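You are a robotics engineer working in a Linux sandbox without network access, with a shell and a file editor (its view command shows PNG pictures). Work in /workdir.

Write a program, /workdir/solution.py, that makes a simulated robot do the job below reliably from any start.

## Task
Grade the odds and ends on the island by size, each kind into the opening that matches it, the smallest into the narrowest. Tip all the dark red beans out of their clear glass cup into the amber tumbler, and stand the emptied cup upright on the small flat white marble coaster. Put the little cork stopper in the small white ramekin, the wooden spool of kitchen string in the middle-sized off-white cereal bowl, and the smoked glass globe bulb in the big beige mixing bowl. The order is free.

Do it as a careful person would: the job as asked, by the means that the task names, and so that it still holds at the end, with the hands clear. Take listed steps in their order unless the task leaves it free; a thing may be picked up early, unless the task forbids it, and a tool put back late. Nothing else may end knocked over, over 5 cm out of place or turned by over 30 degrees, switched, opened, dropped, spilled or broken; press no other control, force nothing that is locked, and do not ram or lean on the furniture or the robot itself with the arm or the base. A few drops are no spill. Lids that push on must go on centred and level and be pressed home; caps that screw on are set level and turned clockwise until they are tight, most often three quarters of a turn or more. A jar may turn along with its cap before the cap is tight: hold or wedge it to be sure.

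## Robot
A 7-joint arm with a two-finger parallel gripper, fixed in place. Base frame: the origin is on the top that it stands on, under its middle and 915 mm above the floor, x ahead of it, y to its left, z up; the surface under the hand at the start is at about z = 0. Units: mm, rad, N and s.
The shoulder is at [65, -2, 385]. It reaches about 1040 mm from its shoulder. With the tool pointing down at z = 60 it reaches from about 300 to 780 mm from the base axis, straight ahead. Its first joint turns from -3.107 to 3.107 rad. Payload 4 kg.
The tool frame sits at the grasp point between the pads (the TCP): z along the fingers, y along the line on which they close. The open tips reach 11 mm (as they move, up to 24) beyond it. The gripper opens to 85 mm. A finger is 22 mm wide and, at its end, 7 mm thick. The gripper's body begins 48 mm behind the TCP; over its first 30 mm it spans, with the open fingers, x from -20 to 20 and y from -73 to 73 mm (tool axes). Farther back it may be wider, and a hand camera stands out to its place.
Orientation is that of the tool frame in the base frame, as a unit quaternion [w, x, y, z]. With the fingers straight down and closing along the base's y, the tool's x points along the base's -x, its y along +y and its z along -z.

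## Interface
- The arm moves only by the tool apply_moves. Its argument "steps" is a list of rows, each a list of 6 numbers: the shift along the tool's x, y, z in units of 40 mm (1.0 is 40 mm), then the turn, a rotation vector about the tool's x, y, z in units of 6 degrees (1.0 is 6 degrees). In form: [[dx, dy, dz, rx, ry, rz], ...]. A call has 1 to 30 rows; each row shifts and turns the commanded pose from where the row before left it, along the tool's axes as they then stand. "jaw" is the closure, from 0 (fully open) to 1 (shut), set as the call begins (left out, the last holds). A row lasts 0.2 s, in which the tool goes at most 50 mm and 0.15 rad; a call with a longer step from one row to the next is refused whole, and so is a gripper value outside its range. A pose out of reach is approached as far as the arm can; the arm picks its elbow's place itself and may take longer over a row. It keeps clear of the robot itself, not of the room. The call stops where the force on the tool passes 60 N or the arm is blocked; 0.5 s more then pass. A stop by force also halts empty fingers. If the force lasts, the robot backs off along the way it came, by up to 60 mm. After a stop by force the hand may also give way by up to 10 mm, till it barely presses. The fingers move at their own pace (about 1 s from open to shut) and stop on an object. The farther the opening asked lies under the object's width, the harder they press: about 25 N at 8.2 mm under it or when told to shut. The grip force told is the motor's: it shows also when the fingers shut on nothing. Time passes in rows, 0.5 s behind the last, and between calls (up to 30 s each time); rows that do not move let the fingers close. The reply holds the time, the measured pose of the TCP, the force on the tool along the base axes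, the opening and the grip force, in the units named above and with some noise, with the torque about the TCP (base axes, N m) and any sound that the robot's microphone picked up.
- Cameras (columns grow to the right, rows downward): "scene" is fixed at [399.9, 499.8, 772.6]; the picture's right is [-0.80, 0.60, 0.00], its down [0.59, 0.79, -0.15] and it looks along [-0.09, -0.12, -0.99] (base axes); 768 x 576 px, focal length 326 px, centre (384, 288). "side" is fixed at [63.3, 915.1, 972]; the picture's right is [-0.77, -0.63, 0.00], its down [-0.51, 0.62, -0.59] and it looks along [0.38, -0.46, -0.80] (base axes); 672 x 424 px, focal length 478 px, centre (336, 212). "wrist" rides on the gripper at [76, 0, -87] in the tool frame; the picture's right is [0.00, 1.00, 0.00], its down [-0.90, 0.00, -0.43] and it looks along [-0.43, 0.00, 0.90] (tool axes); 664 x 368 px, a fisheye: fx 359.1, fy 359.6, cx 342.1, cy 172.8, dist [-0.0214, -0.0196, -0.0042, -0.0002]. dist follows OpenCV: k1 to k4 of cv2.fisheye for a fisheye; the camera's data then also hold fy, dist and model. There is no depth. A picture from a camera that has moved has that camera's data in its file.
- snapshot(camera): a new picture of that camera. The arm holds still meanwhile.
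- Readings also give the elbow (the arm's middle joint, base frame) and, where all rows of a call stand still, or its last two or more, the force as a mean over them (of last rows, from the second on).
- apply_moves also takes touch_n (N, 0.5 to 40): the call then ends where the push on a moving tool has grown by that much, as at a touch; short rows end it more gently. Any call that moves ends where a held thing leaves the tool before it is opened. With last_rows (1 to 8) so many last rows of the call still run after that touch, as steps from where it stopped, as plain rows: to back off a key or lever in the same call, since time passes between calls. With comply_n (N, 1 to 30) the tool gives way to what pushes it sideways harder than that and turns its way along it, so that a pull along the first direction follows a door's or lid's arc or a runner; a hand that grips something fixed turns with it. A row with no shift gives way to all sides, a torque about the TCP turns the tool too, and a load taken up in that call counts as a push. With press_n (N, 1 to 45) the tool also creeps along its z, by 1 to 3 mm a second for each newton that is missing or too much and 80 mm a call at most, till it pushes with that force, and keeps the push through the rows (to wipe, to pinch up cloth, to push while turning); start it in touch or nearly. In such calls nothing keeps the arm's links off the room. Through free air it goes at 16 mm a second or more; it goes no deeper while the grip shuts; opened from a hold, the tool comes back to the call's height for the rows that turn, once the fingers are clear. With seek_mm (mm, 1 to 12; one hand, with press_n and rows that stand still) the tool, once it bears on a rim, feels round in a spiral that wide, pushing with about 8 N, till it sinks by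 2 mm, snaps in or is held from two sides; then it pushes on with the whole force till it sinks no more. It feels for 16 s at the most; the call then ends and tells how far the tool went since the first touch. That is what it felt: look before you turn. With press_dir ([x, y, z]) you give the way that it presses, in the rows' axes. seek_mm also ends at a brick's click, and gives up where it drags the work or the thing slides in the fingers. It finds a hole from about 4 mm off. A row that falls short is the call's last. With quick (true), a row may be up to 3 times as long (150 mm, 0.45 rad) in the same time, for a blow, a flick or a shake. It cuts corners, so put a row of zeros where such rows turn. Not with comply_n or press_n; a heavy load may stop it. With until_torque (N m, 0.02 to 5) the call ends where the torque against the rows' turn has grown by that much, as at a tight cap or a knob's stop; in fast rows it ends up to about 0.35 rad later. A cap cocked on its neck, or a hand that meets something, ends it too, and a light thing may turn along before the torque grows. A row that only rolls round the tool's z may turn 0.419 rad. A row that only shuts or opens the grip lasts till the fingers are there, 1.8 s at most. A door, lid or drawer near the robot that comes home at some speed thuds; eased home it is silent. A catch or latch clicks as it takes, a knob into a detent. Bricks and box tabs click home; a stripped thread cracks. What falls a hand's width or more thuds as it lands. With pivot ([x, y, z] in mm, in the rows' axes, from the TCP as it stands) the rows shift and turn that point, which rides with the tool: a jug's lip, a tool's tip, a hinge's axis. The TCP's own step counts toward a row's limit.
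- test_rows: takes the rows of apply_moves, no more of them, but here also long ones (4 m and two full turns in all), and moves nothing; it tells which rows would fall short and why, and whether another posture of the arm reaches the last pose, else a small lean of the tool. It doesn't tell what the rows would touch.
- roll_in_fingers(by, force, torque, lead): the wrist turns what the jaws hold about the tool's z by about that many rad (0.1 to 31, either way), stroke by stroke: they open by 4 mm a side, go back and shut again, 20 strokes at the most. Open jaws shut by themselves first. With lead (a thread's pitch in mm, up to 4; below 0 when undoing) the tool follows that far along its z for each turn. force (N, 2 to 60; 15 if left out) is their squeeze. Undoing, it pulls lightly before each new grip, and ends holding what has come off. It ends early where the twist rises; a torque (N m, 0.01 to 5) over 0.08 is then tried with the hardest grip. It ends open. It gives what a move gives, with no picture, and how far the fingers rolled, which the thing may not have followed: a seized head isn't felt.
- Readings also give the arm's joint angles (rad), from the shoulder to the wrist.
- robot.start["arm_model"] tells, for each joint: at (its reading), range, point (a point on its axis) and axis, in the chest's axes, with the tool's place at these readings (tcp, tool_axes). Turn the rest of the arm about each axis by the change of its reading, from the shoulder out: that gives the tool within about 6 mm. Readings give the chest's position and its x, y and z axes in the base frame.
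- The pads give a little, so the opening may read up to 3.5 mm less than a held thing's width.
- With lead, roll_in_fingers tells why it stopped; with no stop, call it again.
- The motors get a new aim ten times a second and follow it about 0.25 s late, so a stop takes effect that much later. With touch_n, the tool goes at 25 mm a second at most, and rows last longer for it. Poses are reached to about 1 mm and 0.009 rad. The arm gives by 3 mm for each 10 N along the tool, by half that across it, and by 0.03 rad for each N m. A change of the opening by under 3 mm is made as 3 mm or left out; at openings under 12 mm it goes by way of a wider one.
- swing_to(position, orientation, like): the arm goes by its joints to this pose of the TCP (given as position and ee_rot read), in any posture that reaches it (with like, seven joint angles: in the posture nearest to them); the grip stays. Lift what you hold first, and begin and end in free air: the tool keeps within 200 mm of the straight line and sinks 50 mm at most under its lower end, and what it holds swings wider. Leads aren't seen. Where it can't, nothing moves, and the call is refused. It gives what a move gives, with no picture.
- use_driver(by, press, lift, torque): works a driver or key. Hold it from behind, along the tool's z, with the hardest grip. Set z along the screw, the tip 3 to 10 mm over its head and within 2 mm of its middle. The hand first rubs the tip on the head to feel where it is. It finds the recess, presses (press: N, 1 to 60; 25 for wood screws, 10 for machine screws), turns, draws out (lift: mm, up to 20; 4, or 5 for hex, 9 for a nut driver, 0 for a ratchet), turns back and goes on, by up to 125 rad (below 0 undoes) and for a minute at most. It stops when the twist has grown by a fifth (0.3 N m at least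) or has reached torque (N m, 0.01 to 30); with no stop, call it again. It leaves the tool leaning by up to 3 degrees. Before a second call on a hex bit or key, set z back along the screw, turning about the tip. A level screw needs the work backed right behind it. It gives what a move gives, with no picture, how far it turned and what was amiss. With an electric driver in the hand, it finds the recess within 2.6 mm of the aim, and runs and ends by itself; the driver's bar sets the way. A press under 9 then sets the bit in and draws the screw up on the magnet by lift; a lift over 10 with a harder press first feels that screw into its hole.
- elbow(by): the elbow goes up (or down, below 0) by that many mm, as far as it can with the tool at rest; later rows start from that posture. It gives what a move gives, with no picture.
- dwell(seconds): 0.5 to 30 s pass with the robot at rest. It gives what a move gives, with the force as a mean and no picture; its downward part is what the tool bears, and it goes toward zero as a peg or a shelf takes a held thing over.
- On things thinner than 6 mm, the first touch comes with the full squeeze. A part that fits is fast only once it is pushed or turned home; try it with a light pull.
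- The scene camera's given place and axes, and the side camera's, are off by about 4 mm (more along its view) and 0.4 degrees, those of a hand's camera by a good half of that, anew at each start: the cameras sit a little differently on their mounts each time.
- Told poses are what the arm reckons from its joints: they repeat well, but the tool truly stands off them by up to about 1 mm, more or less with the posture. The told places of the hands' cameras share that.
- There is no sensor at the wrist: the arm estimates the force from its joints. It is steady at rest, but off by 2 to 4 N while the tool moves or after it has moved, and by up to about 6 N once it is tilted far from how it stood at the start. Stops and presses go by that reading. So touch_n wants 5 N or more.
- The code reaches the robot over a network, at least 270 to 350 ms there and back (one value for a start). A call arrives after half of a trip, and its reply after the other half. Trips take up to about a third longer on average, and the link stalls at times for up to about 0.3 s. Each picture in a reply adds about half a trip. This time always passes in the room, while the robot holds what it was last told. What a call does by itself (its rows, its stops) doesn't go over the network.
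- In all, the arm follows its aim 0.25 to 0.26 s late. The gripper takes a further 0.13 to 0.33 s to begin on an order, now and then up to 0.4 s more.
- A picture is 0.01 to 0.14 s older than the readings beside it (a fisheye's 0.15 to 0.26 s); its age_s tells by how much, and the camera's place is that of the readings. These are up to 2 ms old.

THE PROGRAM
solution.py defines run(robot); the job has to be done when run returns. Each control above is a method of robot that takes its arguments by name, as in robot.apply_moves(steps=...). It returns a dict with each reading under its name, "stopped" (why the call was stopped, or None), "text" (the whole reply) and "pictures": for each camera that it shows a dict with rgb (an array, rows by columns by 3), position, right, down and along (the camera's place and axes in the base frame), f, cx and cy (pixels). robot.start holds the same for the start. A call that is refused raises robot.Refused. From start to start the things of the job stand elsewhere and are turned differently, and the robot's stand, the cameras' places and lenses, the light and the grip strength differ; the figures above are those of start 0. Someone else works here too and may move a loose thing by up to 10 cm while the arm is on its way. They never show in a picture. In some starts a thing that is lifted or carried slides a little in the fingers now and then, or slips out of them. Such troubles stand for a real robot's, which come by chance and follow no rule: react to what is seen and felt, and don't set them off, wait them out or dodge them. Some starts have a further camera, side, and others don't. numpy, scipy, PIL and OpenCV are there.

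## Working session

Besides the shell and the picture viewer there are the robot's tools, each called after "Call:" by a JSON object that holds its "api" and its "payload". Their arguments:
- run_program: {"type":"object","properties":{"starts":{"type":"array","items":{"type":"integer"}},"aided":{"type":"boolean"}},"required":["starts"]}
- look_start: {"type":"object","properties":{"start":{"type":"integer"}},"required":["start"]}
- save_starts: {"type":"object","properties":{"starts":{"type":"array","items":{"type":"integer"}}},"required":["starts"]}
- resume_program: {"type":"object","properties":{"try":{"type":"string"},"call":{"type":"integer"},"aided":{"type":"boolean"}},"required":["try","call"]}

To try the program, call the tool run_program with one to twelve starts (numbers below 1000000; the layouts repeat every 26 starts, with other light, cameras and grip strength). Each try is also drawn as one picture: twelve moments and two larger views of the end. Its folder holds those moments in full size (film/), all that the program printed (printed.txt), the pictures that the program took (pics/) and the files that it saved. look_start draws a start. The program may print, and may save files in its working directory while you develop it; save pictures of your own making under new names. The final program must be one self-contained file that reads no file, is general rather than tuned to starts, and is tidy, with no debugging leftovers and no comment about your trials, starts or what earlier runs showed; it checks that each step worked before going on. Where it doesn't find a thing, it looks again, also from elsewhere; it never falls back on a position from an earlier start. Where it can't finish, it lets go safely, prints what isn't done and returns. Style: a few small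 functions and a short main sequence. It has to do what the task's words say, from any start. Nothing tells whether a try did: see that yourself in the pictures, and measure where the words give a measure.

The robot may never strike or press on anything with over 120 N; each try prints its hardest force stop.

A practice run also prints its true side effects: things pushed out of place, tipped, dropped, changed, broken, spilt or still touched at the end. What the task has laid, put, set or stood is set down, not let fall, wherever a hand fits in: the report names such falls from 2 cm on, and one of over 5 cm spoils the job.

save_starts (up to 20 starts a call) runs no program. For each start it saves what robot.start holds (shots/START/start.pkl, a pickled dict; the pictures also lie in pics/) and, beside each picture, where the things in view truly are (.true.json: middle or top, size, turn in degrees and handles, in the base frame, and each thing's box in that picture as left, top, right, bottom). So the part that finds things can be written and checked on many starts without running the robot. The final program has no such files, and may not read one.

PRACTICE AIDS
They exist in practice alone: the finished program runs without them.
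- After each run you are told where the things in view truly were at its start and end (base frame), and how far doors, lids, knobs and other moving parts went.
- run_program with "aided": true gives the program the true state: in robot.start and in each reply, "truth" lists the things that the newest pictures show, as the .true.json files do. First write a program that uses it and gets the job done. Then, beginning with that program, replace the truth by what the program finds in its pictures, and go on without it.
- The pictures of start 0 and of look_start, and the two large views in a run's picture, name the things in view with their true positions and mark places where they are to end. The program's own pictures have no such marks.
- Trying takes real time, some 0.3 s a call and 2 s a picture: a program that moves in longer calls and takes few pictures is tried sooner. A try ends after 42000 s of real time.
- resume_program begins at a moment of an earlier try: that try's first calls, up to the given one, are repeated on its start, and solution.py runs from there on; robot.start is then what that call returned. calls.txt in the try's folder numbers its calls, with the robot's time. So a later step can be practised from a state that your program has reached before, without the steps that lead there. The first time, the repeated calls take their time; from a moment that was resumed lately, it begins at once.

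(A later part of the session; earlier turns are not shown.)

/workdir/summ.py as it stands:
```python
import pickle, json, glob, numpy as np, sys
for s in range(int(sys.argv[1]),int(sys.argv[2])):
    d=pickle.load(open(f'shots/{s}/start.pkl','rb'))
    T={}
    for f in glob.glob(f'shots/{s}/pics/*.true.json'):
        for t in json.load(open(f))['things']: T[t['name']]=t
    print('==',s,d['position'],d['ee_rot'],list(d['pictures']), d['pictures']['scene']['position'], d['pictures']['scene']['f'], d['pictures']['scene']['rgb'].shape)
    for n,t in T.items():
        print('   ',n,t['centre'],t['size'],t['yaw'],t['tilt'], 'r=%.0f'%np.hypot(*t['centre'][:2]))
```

```bash
cd /workdir; python3 summ.py 12 28 | cut -c1-150; python3 summ.py 26 40 | grep ==
```

```text
== 12 [307.6, 290.6, 453.5] [0.0, 0.0, 1.0, 0.0] ['scene', 'wrist', 'side'] [400.1 499.6 772.7] 257.4 (576, 768, 3)
    bean cup [493.0, 457.0, 50.0] [78.0, 79.0, 100.0] 4.0 0 r=672
    amber tumbler [846.0, 512.0, 50.0] [62.0, 63.0, 100.0] -20.0 0 r=989
    marble coaster [709.0, 618.0, 4.0] [96.0, 96.0, 8.0] -31.0 0 r=941
    cork stopper [617.0, 438.0, 17.0] [25.0, 25.0, 34.0] -44.0 0 r=757
    ramekin [555.0, 294.0, 20.0] [90.0, 86.0, 41.0] 50.0 0 r=628
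    kitchen string spool [355.0, 503.0, 30.0] [60.0, 60.0, 60.0] -155.0 0 r=616
    cereal bowl [426.0, 63.0, 30.0] [144.0, 137.0, 61.0] 120.0 0 r=431
    smoked globe bulb [273.0, 662.0, 44.0] [141.0, 88.0, 93.0] -31.0 21 r=716
    mixing bowl [319.0, 318.0, 45.0] [220.0, 209.0, 91.0] -41.0 0 r=450
== 13 [274.6, 351.5, 405.2] [0.0, 0.0, 1.0, 0.0] ['scene', 'wrist', 'side'] [399.9 499.8 612.7] 257.4 (576, 768, 3)
    bean cup [522.0, 633.0, 50.0] [78.0, 79.0, 100.0] -137.0 0 r=820
    amber tumbler [733.0, 228.0, 50.0] [62.0, 63.0, 100.0] -49.0 0 r=768
    marble coaster [604.0, 500.0, 4.0] [96.0, 96.0, 8.0] -86.0 0 r=784
    cork stopper [618.0, 244.0, 17.0] [25.0, 25.0, 34.0] -126.0 0 r=664
    ramekin [612.0, 100.0, 20.0] [90.0, 86.0, 41.0] 125.0 0 r=620
    kitchen string spool [501.0, 422.0, 30.0] [60.0, 60.0, 60.0] 93.0 0 r=655
    cereal bowl [492.0, 24.0, 30.0] [144.0, 137.0, 61.0] 41.0 0 r=493
    smoked globe bulb [340.0, 594.0, 44.0] [141.0, 88.0, 93.0] -37.0 21 r=684
    mixing bowl [354.0, 164.0, 45.0] [220.0, 209.0, 91.0] 40.0 0 r=390
    slotted wooden block [123.0, 316.0, 85.0] [190.0, 100.0, 170.0] -47.0 0 r=339
== 14 [434.0, -28.1, 459.7] [0.0, 0.001, 1.0, 0.0] ['scene', 'wrist', 'side'] [ 220.3 -499.3  772.8] 292.3 (576, 768, 3)
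    bean cup [728.0, 18.0, 50.0] [78.0, 79.0, 100.0] -18.0 0 r=728
    amber tumbler [435.0, -289.0, 50.0] [62.0, 63.0, 100.0] 13.0 0 r=522
    marble coaster [868.0, -384.0, 4.0] [96.0, 96.0, 8.0] 113.0 0 r=949
    cork stopper [501.0, -230.0, 17.0] [25.0, 25.0, 34.0] -92.0 0 r=551
    ramekin [533.0, -416.0, 20.0] [90.0, 86.0, 41.0] -107.0 0 r=676
    kitchen string spool [434.0, 66.0, 30.0] [60.0, 60.0, 60.0] 94.0 0 r=439
    cereal bowl [313.0, -397.0, 30.0] [144.0, 137.0, 61.0] 85.0 0 r=506
    smoked globe bulb [560.0, 157.0, 44.0] [141.0, 88.0, 93.0] -79.0 21 r=582
    mixing bowl [339.0, -111.0, 45.0] [220.0, 209.0, 91.0] -89.0 0 r=357
== 15 [262.3, 377.5, 398.0] [0.0, 0.0, 1.0, 0.0] ['scene', 'wrist', 'side'] [400.2 499.8 772.7] 336.0 (576, 768, 3)
    bean cup [704.0, 455.0, 50.0] [78.0, 79.0, 100.0] -148.0 0 r=838
    amber tumbler [624.0, 324.0, 50.0] [62.0, 63.0, 100.0] 53.0 0 r=703
    marble coaster [748.0, 257.0, 4.0] [96.0, 96.0, 8.0] -162.0 0 r=791
    cork stopper [579.0, 422.0, 17.0] [25.0, 25.0, 34.0] 59.0 0 r=716
    ramekin [489.0, 173.0, 20.0] [90.0, 86.0, 41.0] 43.0 0 r=519
    kitchen string spool [366.0, 474.0, 30.0] [60.0, 60.0, 60.0] 111.0 0 r=599
    cereal bowl [462.0, -8.0, 30.0] [144.0, 137.0, 61.0] -112.0 0 r=462
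    smoked globe bulb [276.0, 619.0, 44.0] [141.0, 88.0, 93.0] -31.0 21 r=678
    mixing bowl [323.0, 275.0, 45.0] [220.0, 209.0, 91.0] -41.0 0 r=424
    slotted wooden block [90.0, 319.0, 85.0] [190.0, 100.0, 170.0] -41.0 0 r=331
== 16 [204.1, 412.0, 441.4] [0.0, 0.0, 1.0, 0.0] ['scene', 'wrist', 'side'] [220.  649.5 772.8] 334.9 (576, 768, 3)
    bean cup [622.0, 412.0, 50.0] [78.0, 79.0, 100.0] 127.0 0 r=746
    amber tumbler [723.0, 230.0, 50.0] [62.0, 63.0, 100.0] 113.0 0 r=759
    marble coaster [722.0, 484.0, 4.0] [96.0, 96.0, 8.0] -33.0 0 r=869
    cork stopper [479.0, 397.0, 17.0] [25.0, 25.0, 34.0] 103.0 0 r=622
    ramekin [519.0, 214.0, 20.0] [90.0, 86.0, 41.0] -138.0 0 r=561
    kitchen string spool [339.0, 467.0, 30.0] [60.0, 60.0, 60.0] 56.0 0 r=577
    cereal bowl [391.0, -2.0, 30.0] [144.0, 137.0, 61.0] -48.0 0 r=391
    smoked globe bulb [296.0, 610.0, 44.0] [141.0, 88.0, 93.0] -38.0 21 r=678
    mixing bowl [300.0, 262.0, 45.0] [220.0, 209.0, 91.0] -48.0 0 r=398
    slotted wooden block [74.0, 336.0, 85.0] [190.0, 100.0, 170.0] -48.0 0 r=344
== 17 [291.2, 355.2, 411.0] [0.0, 0.0, 1.0, 0.0] ['scene', 'wrist', 'side'] [399.9 499.8 772.6] 351.9 (576, 768, 3)
    bean cup [783.0, 577.0, 50.0] [78.0, 79.0, 100.0] -178.0 0 r=973
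    amber tumbler [863.0, 368.0, 50.0] [62.0, 63.0, 100.0] -63.0 0 r=938
    marble coaster [711.0, 423.0, 4.0] [96.0, 96.0, 8.0] -126.0 0 r=827
    cork stopper [585.0, 341.0, 17.0] [25.0, 25.0, 34.0] 41.0 0 r=677
    ramekin [706.0, 240.0, 20.0] [90.0, 86.0, 41.0] 67.0 0 r=746
    kitchen string spool [568.0, 487.0, 30.0] [60.0, 60.0, 60.0] 14.0 0 r=748
    cereal bowl [518.0, 82.0, 30.0] [144.0, 137.0, 61.0] 3.0 0 r=524
    smoked globe bulb [286.0, 613.0, 44.0] [141.0, 88.0, 93.0] -29.0 21 r=676
    mixing bowl [346.0, 271.0, 45.0] [220.0, 209.0, 91.0] -39.0 0 r=439
    slotted wooden block [111.0, 308.0, 85.0] [190.0, 100.0, 170.0] -39.0 0 r=327
== 18 [510.6, 185.3, 425.2] [0.0, 0.0, 1.0, 0.0] ['scene', 'wrist', 'side'] [400.2 499.6 772.8] 257.4 (576, 768, 3)
    bean cup [674.0, 637.0, 50.0] [78.0, 79.0, 100.0] -98.0 0 r=927
    amber tumbler [865.0, 359.0, 50.0] [62.0, 63.0, 100.0] 37.0 0 r=937
    marble coaster [781.0, 536.0, 4.0] [96.0, 96.0, 8.0] 53.0 0 r=947
    cork stopper [646.0, 420.0, 17.0] [25.0, 25.0, 34.0] -59.0 0 r=771
    ramekin [567.0, 466.0, 20.0] [90.0, 86.0, 41.0] 132.0 0 r=734
    kitchen string spool [464.0, 729.0, 30.0] [60.0, 60.0, 60.0] -40.0 0 r=864
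    cereal bowl [510.0, 64.0, 30.0] [144.0, 137.0, 61.0] -14.0 0 r=514
    smoked globe bulb [334.0, 668.0, 44.0] [141.0, 88.0, 93.0] -36.0 21 r=747
    mixing bowl [376.0, 293.0, 45.0] [220.0, 209.0, 91.0] 44.0 0 r=477
== 19 [387.3, 247.7, 453.0] [0.0, 0.001, 1.0, 0.0] ['scene', 'wrist', 'side'] [400.1 499.7 772.7] 294.0 (576, 768, 3)
    bean cup [571.0, 291.0, 50.0] [78.0, 79.0, 100.0] -126.0 0 r=641
    amber tumbler [792.0, 171.0, 50.0] [62.0, 63.0, 100.0] -138.0 0 r=810
    marble coaster [878.0, 465.0, 4.0] [96.0, 96.0, 8.0] -78.0 0 r=994
    cork stopper [770.0, 236.0, 17.0] [25.0, 25.0, 34.0] 144.0 0 r=805
    ramekin [642.0, 129.0, 20.0] [90.0, 86.0, 41.0] 160.0 0 r=655
    kitchen string spool [466.0, 480.0, 30.0] [60.0, 60.0, 60.0] -9.0 0 r=669
    cereal bowl [464.0, 38.0, 30.0] [144.0, 137.0, 61.0] -38.0 0 r=466
    smoked globe bulb [358.0, 590.0, 44.0] [141.0, 88.0, 93.0] -41.0 21 r=690
    mixing bowl [349.0, 243.0, 45.0] [220.0, 209.0, 91.0] -50.0 0 r=425
== 20 [449.9, 94.6, 457.0] [0.001, -0.001, 1.0, -0.001] ['scene', 'wrist', 'side'] [220.2 499.4 772.8] 257.4 (576, 768, 3)
    bean cup [654.0, 470.0, 50.0] [78.0, 79.0, 100.0] -77.0 0 r=805
    amber tumbler [758.0, 384.0, 50.0] [62.0, 63.0, 100.0] 140.0 0 r=850
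    marble coaster [825.0, 491.0, 4.0] [96.0, 96.0, 8.0] 48.0 0 r=960
    cork stopper [370.0, 491.0, 17.0] [25.0, 25.0, 34.0] 84.0 0 r=615
    ramekin [649.0, 135.0, 20.0] [90.0, 86.0, 41.0] -54.0 0 r=663
    kitchen string spool [558.0, 619.0, 30.0] [60.0, 60.0, 60.0] 76.0 0 r=833
    cereal bowl [496.0, 49.0, 30.0] [144.0, 137.0, 61.0] 164.0 0 r=498
    smoked globe bulb [322.0, 616.0, 44.0] [141.0, 88.0, 93.0] -39.0 21 r=695
    mixing bowl [341.0, 247.0, 45.0] [220.0, 209.0, 91.0] 37.0 0 r=421
== 21 [479.6, 27.1, 456.7] [0.001, 0.0, 1.0, 0.0] ['scene', 'wrist', 'side'] [ 50.6 649.4 773. ] 279.4 (576, 768, 3)
    bean cup [637.0, 785.0, 50.0] [78.0, 79.0, 100.0] 43.0 0 r=1011
    amber tumbler [599.0, 353.0, 50.0] [62.0, 63.0, 100.0] -35.0 0 r=695
    marble coaster [567.0, 661.0, 4.0] [96.0, 96.0, 8.0] 79.0 0 r=871
    cork stopper [677.0, 393.0, 17.0] [25.0, 25.0, 34.0] 129.0 0 r=783
    ramekin [558.0, 240.0, 20.0] [90.0, 86.0, 41.0] -39.0 0 r=607
    kitchen string spool [474.0, 455.0, 30.0] [60.0, 60.0, 60.0] -24.0 0 r=657
    cereal bowl [437.0, 124.0, 30.0] [144.0, 137.0, 61.0] -121.0 0 r=454
    smoked globe bulb [230.0, 684.0, 44.0] [141.0, 88.0, 93.0] -31.0 21 r=722
    mixing bowl [310.0, 312.0, 45.0] [220.0, 209.0, 91.0] 42.0 0 r=440
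== 22 [375.3, -14.2, 461.9] [0.0, 0.0, 1.0, 0.0] ['scene', 'wrist', 'side'] [ 50.7 649.5 773. ] 362.9 (576, 768, 3)
    bean cup [662.0, 708.0, 50.0] [78.0, 79.0, 100.0] 140.0 0 r=969
    amber tumbler [825.0, 523.0, 50.0] [62.0, 63.0, 100.0] 51.0 0 r=977
    marble coaster [909.0, 403.0, 4.0] [96.0, 96.0, 8.0] 5.0 0 r=994
    cork stopper [642.0, 530.0, 17.0] [25.0, 25.0, 34.0] 114.0 0 r=833
    ramekin [625.0, 222.0, 20.0] [90.0, 86.0, 41.0] 4.0 0 r=663
    kitchen string spool [435.0, 524.0, 30.0] [60.0, 60.0, 60.0] 178.0 0 r=681
    cereal bowl [539.0, 78.0, 30.0] [144.0, 137.0, 61.0] 141.0 0 r=545
    smoked globe bulb [355.0, 649.0, 44.0] [141.0, 88.0, 93.0] -38.0 21 r=740
    mixing bowl [329.0, 210.0, 45.0] [220.0, 209.0, 91.0] -122.0 0 r=390
== 23 [119.1, 356.5, 463.1] [0.0, 0.0, 1.0, -0.001] ['scene', 'wrist', 'side'] [220.2 499.5 772.8] 257.4 (576, 768, 3)
    bean cup [501.0, 388.0, 50.0] [78.0, 79.0, 100.0] 110.0 0 r=634
    amber tumbler [823.0, 320.0, 50.0] [62.0, 63.0, 100.0] 58.0 0 r=883
    marble coaster [662.0, 464.0, 4.0] [96.0, 96.0, 8.0] -44.0 0 r=808
    cork stopper [501.0, 245.0, 17.0] [25.0, 25.0, 34.0] -40.0 0 r=558
    ramekin [623.0, 198.0, 20.0] [90.0, 86.0, 41.0] 12.0 0 r=654
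    kitchen string spool [492.0, 650.0, 30.0] [60.0, 60.0, 60.0] -18.0 0 r=815
    cereal bowl [451.0, 135.0, 30.0] [144.0, 137.0, 61.0] -39.0 0 r=471
    smoked globe bulb [321.0, 651.0, 44.0] [141.0, 88.0, 93.0] -37.0 21 r=726
    mixing bowl [334.0, 304.0, 45.0] [220.0, 209.0, 91.0] -47.0 0 r=452
    slotted wooden block [106.0, 371.0, 85.0] [190.0, 100.0, 170.0] -47.0 0 r=386
== 24 [297.8, 350.4, 437.8] [0.0, 0.0, 1.0, 0.0] ['scene', 'wrist', 'side'] [400.1 649.4 612.8] 257.4 (576, 768, 3)
    bean cup [731.0, 603.0, 50.0] [78.0, 79.0, 100.0] 154.0 0 r=948
    amber tumbler [638.0, 532.0, 50.0] [62.0, 63.0, 100.0] -77.0 0 r=831
    marble coaster [854.0, 365.0, 4.0] [96.0, 96.0, 8.0] -101.0 0 r=929
    cork stopper [610.0, 433.0, 17.0] [25.0, 25.0, 34.0] 6.0 0 r=748
    ramekin [564.0, 161.0, 20.0] [90.0, 86.0, 41.0] 154.0 0 r=587
    kitchen string spool [547.0, 344.0, 30.0] [60.0, 60.0, 60.0] 153.0 0 r=646
    cereal bowl [467.0, 59.0, 30.0] [144.0, 137.0, 61.0] 46.0 0 r=471
    smoked globe bulb [292.0, 602.0, 44.0] [141.0, 88.0, 93.0] -33.0 21 r=669
    mixing bowl [325.0, 256.0, 45.0] [220.0, 209.0, 91.0] -43.0 0 r=414
    slotted wooden block [94.0, 310.0, 85.0] [190.0, 100.0, 170.0] -43.0 0 r=324
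== 25 [224.4, -302.2, 465.9] [0.0, -0.001, 1.0, -0.001] ['scene', 'wrist', 'side'] [ 220.4 -499.3  612.9] 257.4 (576, 768, 3)
    bean cup [746.0, -220.0, 50.0] [78.0, 79.0, 100.0] 19.0 0 r=778
    amber tumbler [709.0, -349.0, 50.0] [62.0, 63.0, 100.0] 130.0 0 r=790
    marble coaster [879.0, -127.0, 4.0] [96.0, 96.0, 8.0] 93.0 0 r=888
    cork stopper [629.0, -64.0, 17.0] [25.0, 25.0, 34.0] 163.0 0 r=632
    ramekin [451.0, -365.0, 20.0] [90.0, 86.0, 41.0] -98.0 0 r=580
    kitchen string spool [748.0, 15.0, 30.0] [60.0, 60.0, 60.0] -42.0 0 r=748
    cereal bowl [259.0, -338.0, 30.0] [144.0, 137.0, 61.0] -96.0 0 r=426
    smoked globe bulb [619.0, 144.0, 44.0] [141.0, 88.0, 93.0] -84.0 21 r=636
    mixing bowl [373.0, -101.0, 45.0] [220.0, 209.0, 91.0] -94.0 0 r=386
== 26 [376.1, -6.2, 473.4] [0.0, 0.0, 1.0, 0.0] ['scene', 'wrist', 'side'] [220.4 649.4 772.9] 257.4 (576, 768, 3)
    bean cup [564.0, 460.0, 50.0] [78.0, 79.0, 100.0] 105.0 0 r=728
    amber tumbler [653.0, 524.0, 50.0] [62.0, 63.0, 100.0] 32.0 0 r=837
    marble coaster [736.0, 665.0, 4.0] [96.0, 96.0, 8.0] 172.0 0 r=992
    cork stopper [692.0, 386.0, 17.0] [25.0, 25.0, 34.0] 163.0 0 r=792
    ramekin [642.0, 240.0, 20.0] [90.0, 86.0, 41.0] -39.0 0 r=685
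    kitchen string spool [521.0, 313.0, 30.0] [60.0, 60.0, 60.0] 18.0 0 r=608
    cereal bowl [483.0, 61.0, 30.0] [144.0, 137.0, 61.0] 140.0 0 r=487
    smoked globe bulb [261.0, 648.0, 44.0] [141.0, 88.0, 93.0] -32.0 21 r=699
    mixing bowl [326.0, 230.0, 45.0] [220.0, 209.0, 91.0] -117.0 0 r=399
== 27 [203.5, 412.0, 437.9] [0.0, -0.003, 1.0, -0.001] ['scene', 'wrist', 'side'] [ 400.  -499.1  773.1] 338.8 (576, 768, 3)
    bean cup [769.0, 582.0, 50.0] [78.0, 79.0, 100.0] 96.0 0 r=964
    amber tumbler [770.0, 396.0, 50.0] [62.0, 63.0, 100.0] 23.0 0 r=866
    marble coaster [592.0, 457.0, 4.0] [96.0, 96.0, 8.0] 174.0 0 r=748
    cork stopper [704.0, 182.0, 17.0] [25.0, 25.0, 34.0] -29.0 0 r=727
    ramekin [641.0, 83.0, 20.0] [90.0, 86.0, 41.0] -154.0 0 r=646
    kitchen string spool [542.0, 652.0, 30.0] [60.0, 60.0, 60.0] -137.0 0 r=848
    cereal bowl [492.0, -51.0, 30.0] [144.0, 137.0, 61.0] 160.0 0 r=495
    smoked globe bulb [395.0, 580.0, 44.0] [141.0, 88.0, 93.0] -41.0 21 r=702
    mixing bowl [385.0, 233.0, 45.0] [220.0, 209.0, 91.0] -51.0 0 r=450
    slotted wooden block [163.0, 315.0, 85.0] [190.0, 100.0, 170.0] -51.0 0 r=355
== 26 [376.1, -6.2, 473.4] [0.0, 0.0, 1.0, 0.0] ['scene', 'wrist', 'side'] [220.4 649.4 772.9] 257.4 (576, 768, 3)
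== 27 [203.5, 412.0, 437.9] [0.0, -0.003, 1.0, -0.001] ['scene', 'wrist', 'side'] [ 400.  -499.1  773.1] 338.8 (576, 768, 3)
== 28 [472.9, 267.1, 397.6] [0.0, 0.0, 1.0, 0.0] ['scene', 'wrist', 'side'] [400.  499.5 612.8] 257.4 (576, 768, 3)
== 29 [507.7, 1.8, 425.0] [0.001, 0.001, 1.0, 0.0] ['scene', 'wrist', 'side'] [220.4 499.4 772.8] 257.4 (576, 768, 3)
== 30 [91.4, 365.0, 445.2] [0.0, 0.0, 1.0, 0.0] ['scene', 'wrist', 'side'] [220.2 499.5 772.8] 318.2 (576, 768, 3)
== 31 [449.5, 97.2, 372.8] [0.0, 0.0, 1.0, 0.0] ['scene', 'wrist', 'side'] [399.8 499.6 772.7] 275.9 (576, 768, 3)
== 32 [302.1, -352.1, 435.4] [0.0, -0.001, 1.0, 0.0] ['scene', 'wrist', 'side'] [399.7 499.1 773.1] 301.9 (576, 768, 3)
== 33 [452.5, -33.9, 381.8] [0.0, 0.0, 1.0, 0.0] ['scene', 'wrist', 'side'] [ 220.3 -649.2  773. ] 314.2 (576, 768, 3)
== 34 [267.2, -264.5, 472.1] [0.0, 0.0, 1.0, 0.0] ['scene', 'wrist', 'side'] [400.2 499.1 773.1] 343.7 (576, 768, 3)
== 35 [65.8, 370.6, 441.6] [-0.001, -0.001, 1.0, 0.001] ['scene', 'wrist', 'side'] [219.8 649.6 772.7] 277.2 (576, 768, 3)
== 36 [375.6, -20.7, 460.5] [-0.001, -0.001, 1.0, -0.002] ['scene', 'wrist', 'side'] [399.8 649.2 772.9] 301.3 (576, 768, 3)
== 37 [368.8, -274.1, 480.7] [0.0, 0.002, 1.0, 0.001] ['scene', 'wrist', 'side'] [  50.8 -499.5  613.1] 298.9 (576, 768, 3)
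== 38 [520.1, 157.0, 405.4] [0.0, 0.0, 1.0, 0.0] ['scene', 'wrist', 'side'] [400.2 499.6 772.8] 257.4 (576, 768, 3)
== 39 [417.8, 347.1, 409.2] [0.0, 0.0, 1.0, 0.0] ['scene', 'wrist', 'side'] [ 50.8 500.2 773. ] 308.4 (576, 768, 3)
```

```bash
cd /workdir; cat > mont.py <<'E'
import pickle, numpy as np, cv2, sys
def mont(ims, cols, w):
    out=[]
    for im in ims:
        h=int(im.shape[0]*w/im.shape[1]); out.append(cv2.resize(im,(w,h),interpolation=cv2.INTER_AREA if w<im.shape[1] else cv2.INTER_CUBIC))
    H=max(o.shape[0] for o in out)
    out=[np.pad(o,((0,H-o.shape[0]),(0,0),(0,0))) for o in out]
    while len(out)%cols: out.append(np.zeros_like(out[0]))
    return np.vstack([np.hstack(out[i:i+cols]) for i in range(0,len(out),cols)])
if __name__=='__main__':
    cam=sys.argv[1]; ims=[]
    for s in sys.argv[3:]:
        d=pickle.load(open(f'shots/{s}/start.pkl','rb'))
        im=d['pictures'][cam]['rgb'][...,::-1].copy()
        cv2.putText(im,s,(5,25),0,1,(0,0,255),2); ims.append(im)
    cv2.imwrite(sys.argv[2],mont(ims,3,640))
E
mkdir -p v; python3 mont.py scene v/m1.png 1 2 3 4 5 6 7 8 9
```

```text
(no output)
```

View /workdir/v/m1.png

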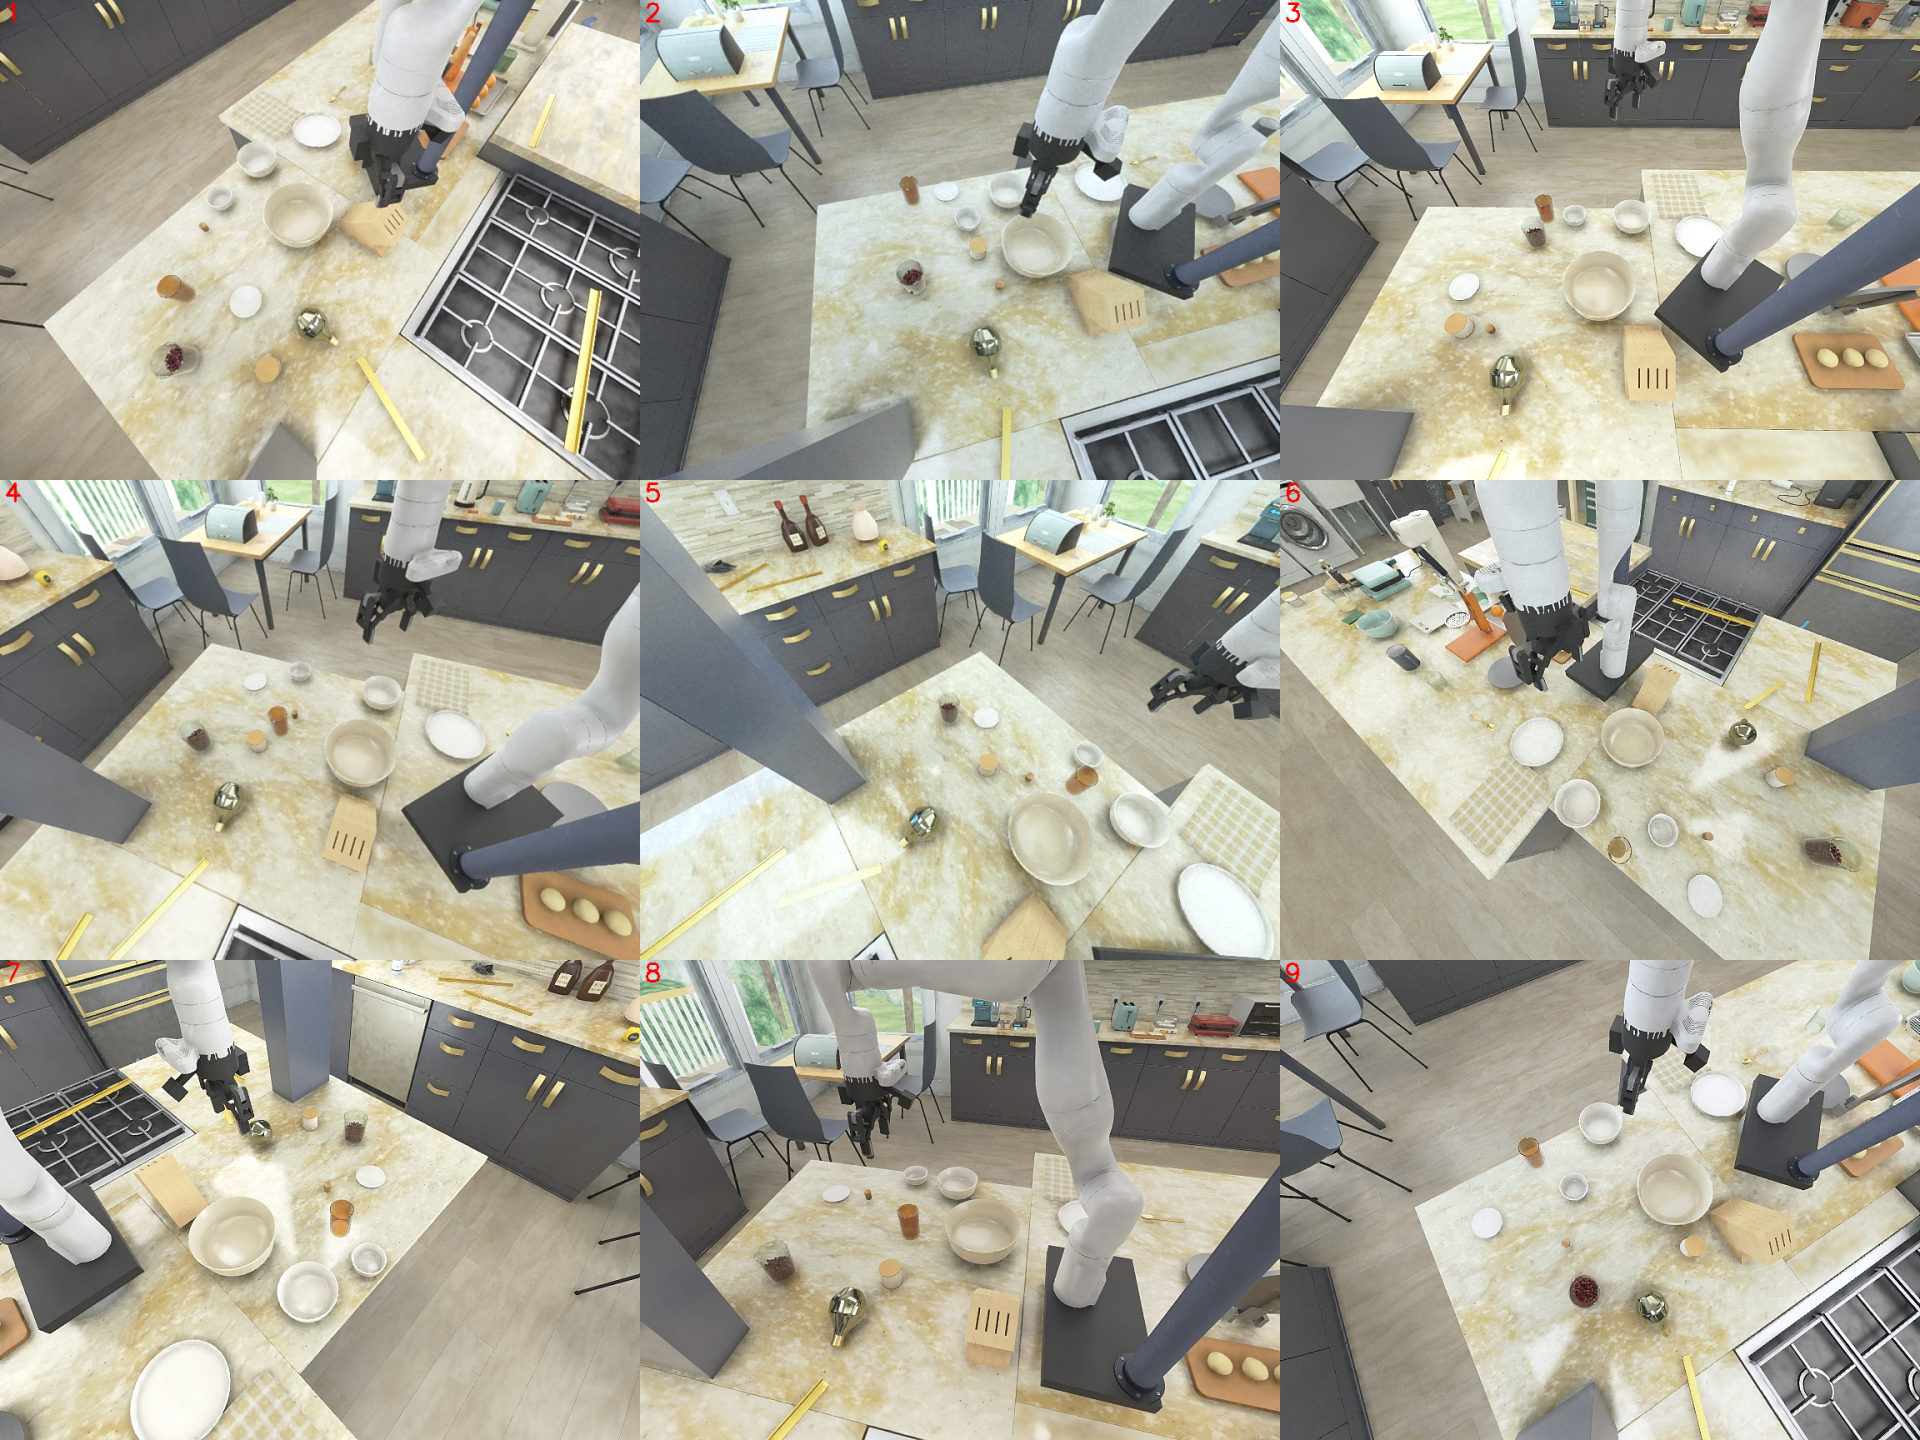

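```bash
cd /workdir; python3 mont.py side v/m2.png 1 2 3 4 5 6 7 8 9;  python3 mont.py wrist v/m3.png 1 2 3 4 5 6 7 8 9
```

```text
(no output)
```

View /workdir/v/m2.png

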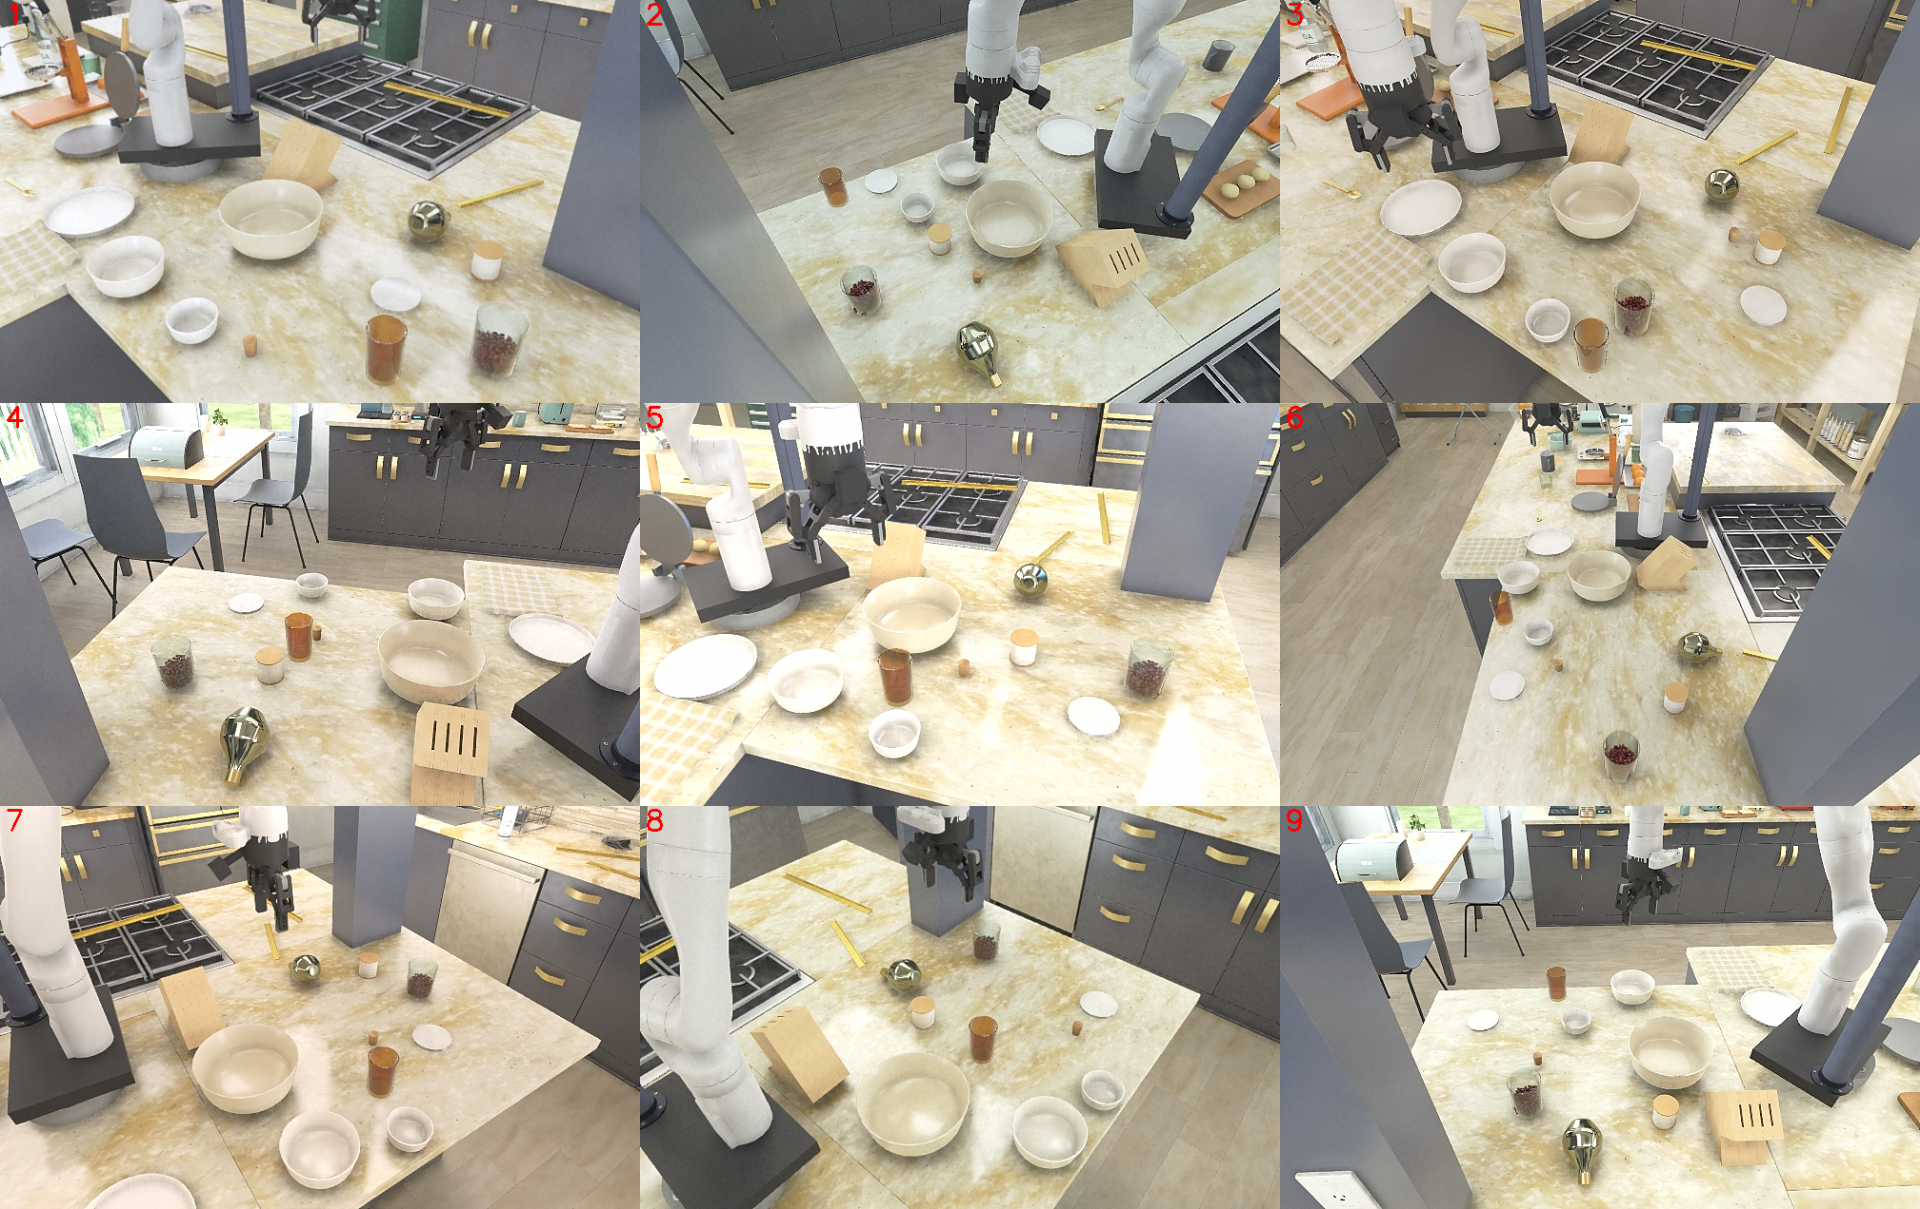

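View /workdir/v/m3.png

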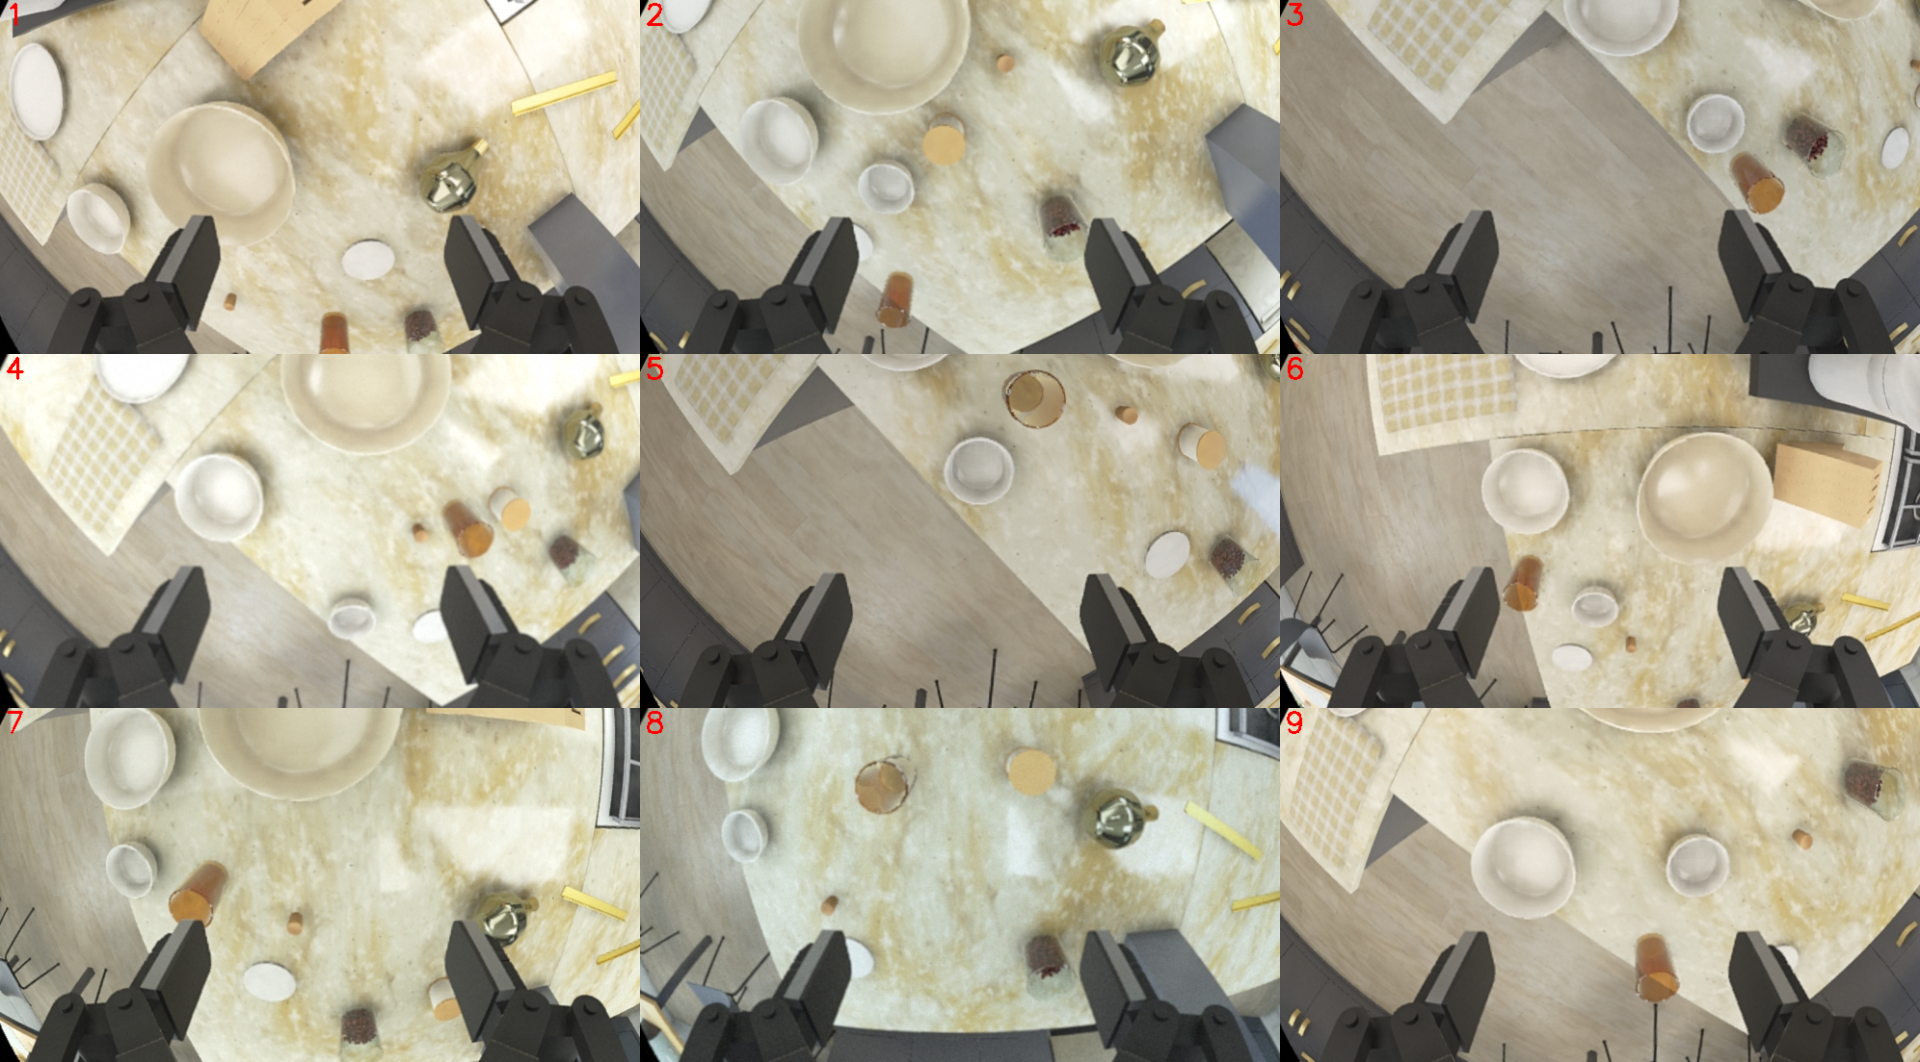

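```bash
cd /workdir; cat > kin.py <<'E'
import numpy as np
from scipy.spatial.transform import Rotation as Rot
def rot(v): return Rot.from_rotvec(v).as_matrix()
def rotvec(R): return Rot.from_matrix(R).as_rotvec()
def quat2R(q): return Rot.from_quat([q[1],q[2],q[3],q[0]]).as_matrix()
def R2quat(R):
    q=Rot.from_matrix(R).as_quat(); return [float(q[3]),float(q[0]),float(q[1]),float(q[2])]
def tool(az,pitch,roll=0.0):
    """z points along azimuth az, pitch below level; camera (tool x) on top/outward"""
    z=np.array([np.cos(az)*np.cos(pitch),np.sin(az)*np.cos(pitch),-np.sin(pitch)])
    x=np.array([np.cos(az)*np.sin(pitch),np.sin(az)*np.sin(pitch),np.cos(pitch)])
    return np.column_stack([x,np.cross(z,x),z])@rot([0,0,roll])
class Arm:
    def __init__(s,start):
        m=start['arm_model']; c=np.array(start['chest position'])
        s.at=np.array(m['at']); s.range=np.array(m['range']); s.point=np.array(m['point'])+c; s.axis=np.array(m['axis'])
        s.axis/=np.linalg.norm(s.axis,axis=1)[:,None]
        s.tcp=np.array(m['tcp'])+c; s.R=np.array(m['tool_axes']).T
    def fk(s,q):
        R=np.eye(3); t=np.zeros(3); P=[];A=[]
        for i in range(7):
            P.append(R@s.point[i]+t); A.append(R@s.axis[i])
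            Ri=rot(s.axis[i]*(q[i]-s.at[i])); t=t+R@(s.point[i]-Ri@s.point[i]); R=R@Ri
        return R@s.tcp+t,R@s.R,np.array(P),np.array(A)
    def ik(s,p,R,q,it=100):
        q=np.array(q,float)
        for _ in range(it):
            p0,R0,P,A=s.fk(q)
            e=np.r_[(p-p0)/300,rotvec(R@R0.T)]
            if np.abs(e).max()<1e-4: break
            J=np.vstack([np.cross(A,p0-P).T/300,A.T])
            dq=J.T@np.linalg.solve(J@J.T+1e-3*np.eye(6),e)
            q=np.clip(q+dq*min(1,0.3/np.abs(dq).max()),s.range[:,0],s.range[:,1])
        return q,np.abs(e).max()
E
python3 -c "
import pickle,numpy as np
from kin import *
np.set_printoptions(precision=3,suppress=True,linewidth=150)
for st in (0,3,6):
  d=pickle.load(open(f'shots/{st}/start.pkl','rb')); a=Arm(d)
  print(d['joint angles']); p,R,P,A=a.fk(np.zeros(7)); print(p,R,P,A,sep='\n')
for r,pitch in ((900,20),(700,30),(600,45),(600,90)):
  for roll in (0,np.pi):
    q,e=a.ik(np.array([60+r,0,70.]),tool(0,np.radians(pitch),roll),[0,.8,0,1.3,0,.5,0])
    print(r,pitch,roll,q,e)
"
```

```text
[1.234, 0.257, -0.091, 1.672, 0.024, 1.213, 1.812]
[  60.106    1.426 1429.636]
[[-1.  0.  0.]
 [-0. -1.  0.]
 [ 0.  0.  1.]]
[[  60.       0.     256.7  ]
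 [  59.991   -5.408  385.   ]
 [  60.044  -11.741  595.42 ]
 [  60.033   -5.342  805.772]
 [  60.024    0.975 1014.148]
 [  60.018    1.142 1120.136]
 [  60.031    1.39  1287.536]]
[[ 0.  0.  1.]
 [ 0.  1.  0.]
 [-0.  0. -1.]
 [-0.  1.  0.]
 [-0. -0. -1.]
 [-0.  1. -0.]
 [-0. -0. -1.]]
[0.459, 0.422, 0.902, 1.45, -0.332, 1.426, -2.691]
[  60.16     1.192 1429.555]
[[-1. -0. -0.]
 [ 0. -1.  0.]
 [-0.  0.  1.]]
[[  60.1      0.     256.6  ]
 [  60.123   -5.367  384.9  ]
 [  60.097  -11.786  595.311]
 [  60.076   -5.334  805.695]
 [  60.058    0.983 1014.054]
 [  60.107    1.189 1120.055]
 [  60.136    1.271 1287.455]]
[[ 0.  0.  1.]
 [ 0.  1.  0.]
 [ 0. -0. -1.]
 [-0.  1.  0.]
 [-0.  0. -1.]
 [ 0.  1. -0.]
 [ 0. -0. -1.]]
[-1.204, 0.094, 0.063, 1.562, -0.007, 1.487, -1.873]
[  59.942    1.108 1429.551]
[[-1. -0.  0.]
 [ 0. -1. -0.]
 [ 0. -0.  1.]]
[[  59.8     -0.1    256.6  ]
 [  59.785   -5.449  384.9  ]
 [  59.777  -11.83   595.326]
 [  59.853   -5.522  805.697]
 [  59.829    0.883 1014.067]
 [  59.832    1.113 1120.051]
 [  59.855    1.201 1287.551]]
[[ 0.  0.  1.]
 [-0.  1.  0.]
 [-0. -0. -1.]
 [ 0.  1.  0.]
 [-0. -0. -1.]
 [ 0.  1. -0.]
 [-0.  0. -1.]]
900 20 0 [-0.001  1.473  0.003  1.017  0.003 -0.57  -0.005] 1.868359137385293e-05
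900 20 3.141592653589793 [ 0.465  2.068  1.9    1.046  0.075 -0.601  0.995] 1.6344744291588956e-06
700 30 0 [-0.     1.202  0.003  1.813  0.004 -0.92  -0.004] 2.190600427335691e-07
700 30 3.141592653589793 [ 0.8    1.899  1.432  1.842  0.213 -1.122  1.341] 6.3318181465395656e-06
600 45 0 [-0.002  1.027  0.002  2.047  0.005 -0.718 -0.003] 1.6386730909272079e-06
600 45 3.141592653589793 [ 0.704  1.397  1.065  2.072  0.569 -1.058  1.824] 4.0799842030927885e-06
600 90 0 [-0.001  1.06   0.002  1.246 -0.003  0.835  0.004] 9.247938611565587e-05
600 90 3.141592653589793 [-0.368  1.235 -0.834  1.226  0.927  1.063  2.587] 9.332270191177593e-07
```

```bash
cd /workdir; python3 -c "
import pickle,cv2,numpy as np
from mont import mont
ims=[]
for s,cam,b in [(2,'scene',(400,40,640,280)),(9,'scene',(350,0,590,240)),(4,'scene',(380,0,620,240)),(7,'side',(170,0,370,200)),(5,'side',(110,0,310,200)),(2,'side',(270,0,470,200))]:
    d=pickle.load(open(f'shots/{s}/start.pkl','rb'));im=d['pictures'][cam]['rgb'][b[1]:b[3],b[0]:b[2],::-1]
    ims.append(np.uint8(255*(im/255.)**0.7))
cv2.imwrite('v/a.png',mont(ims,3,500))"
```

```text
(no output)
```

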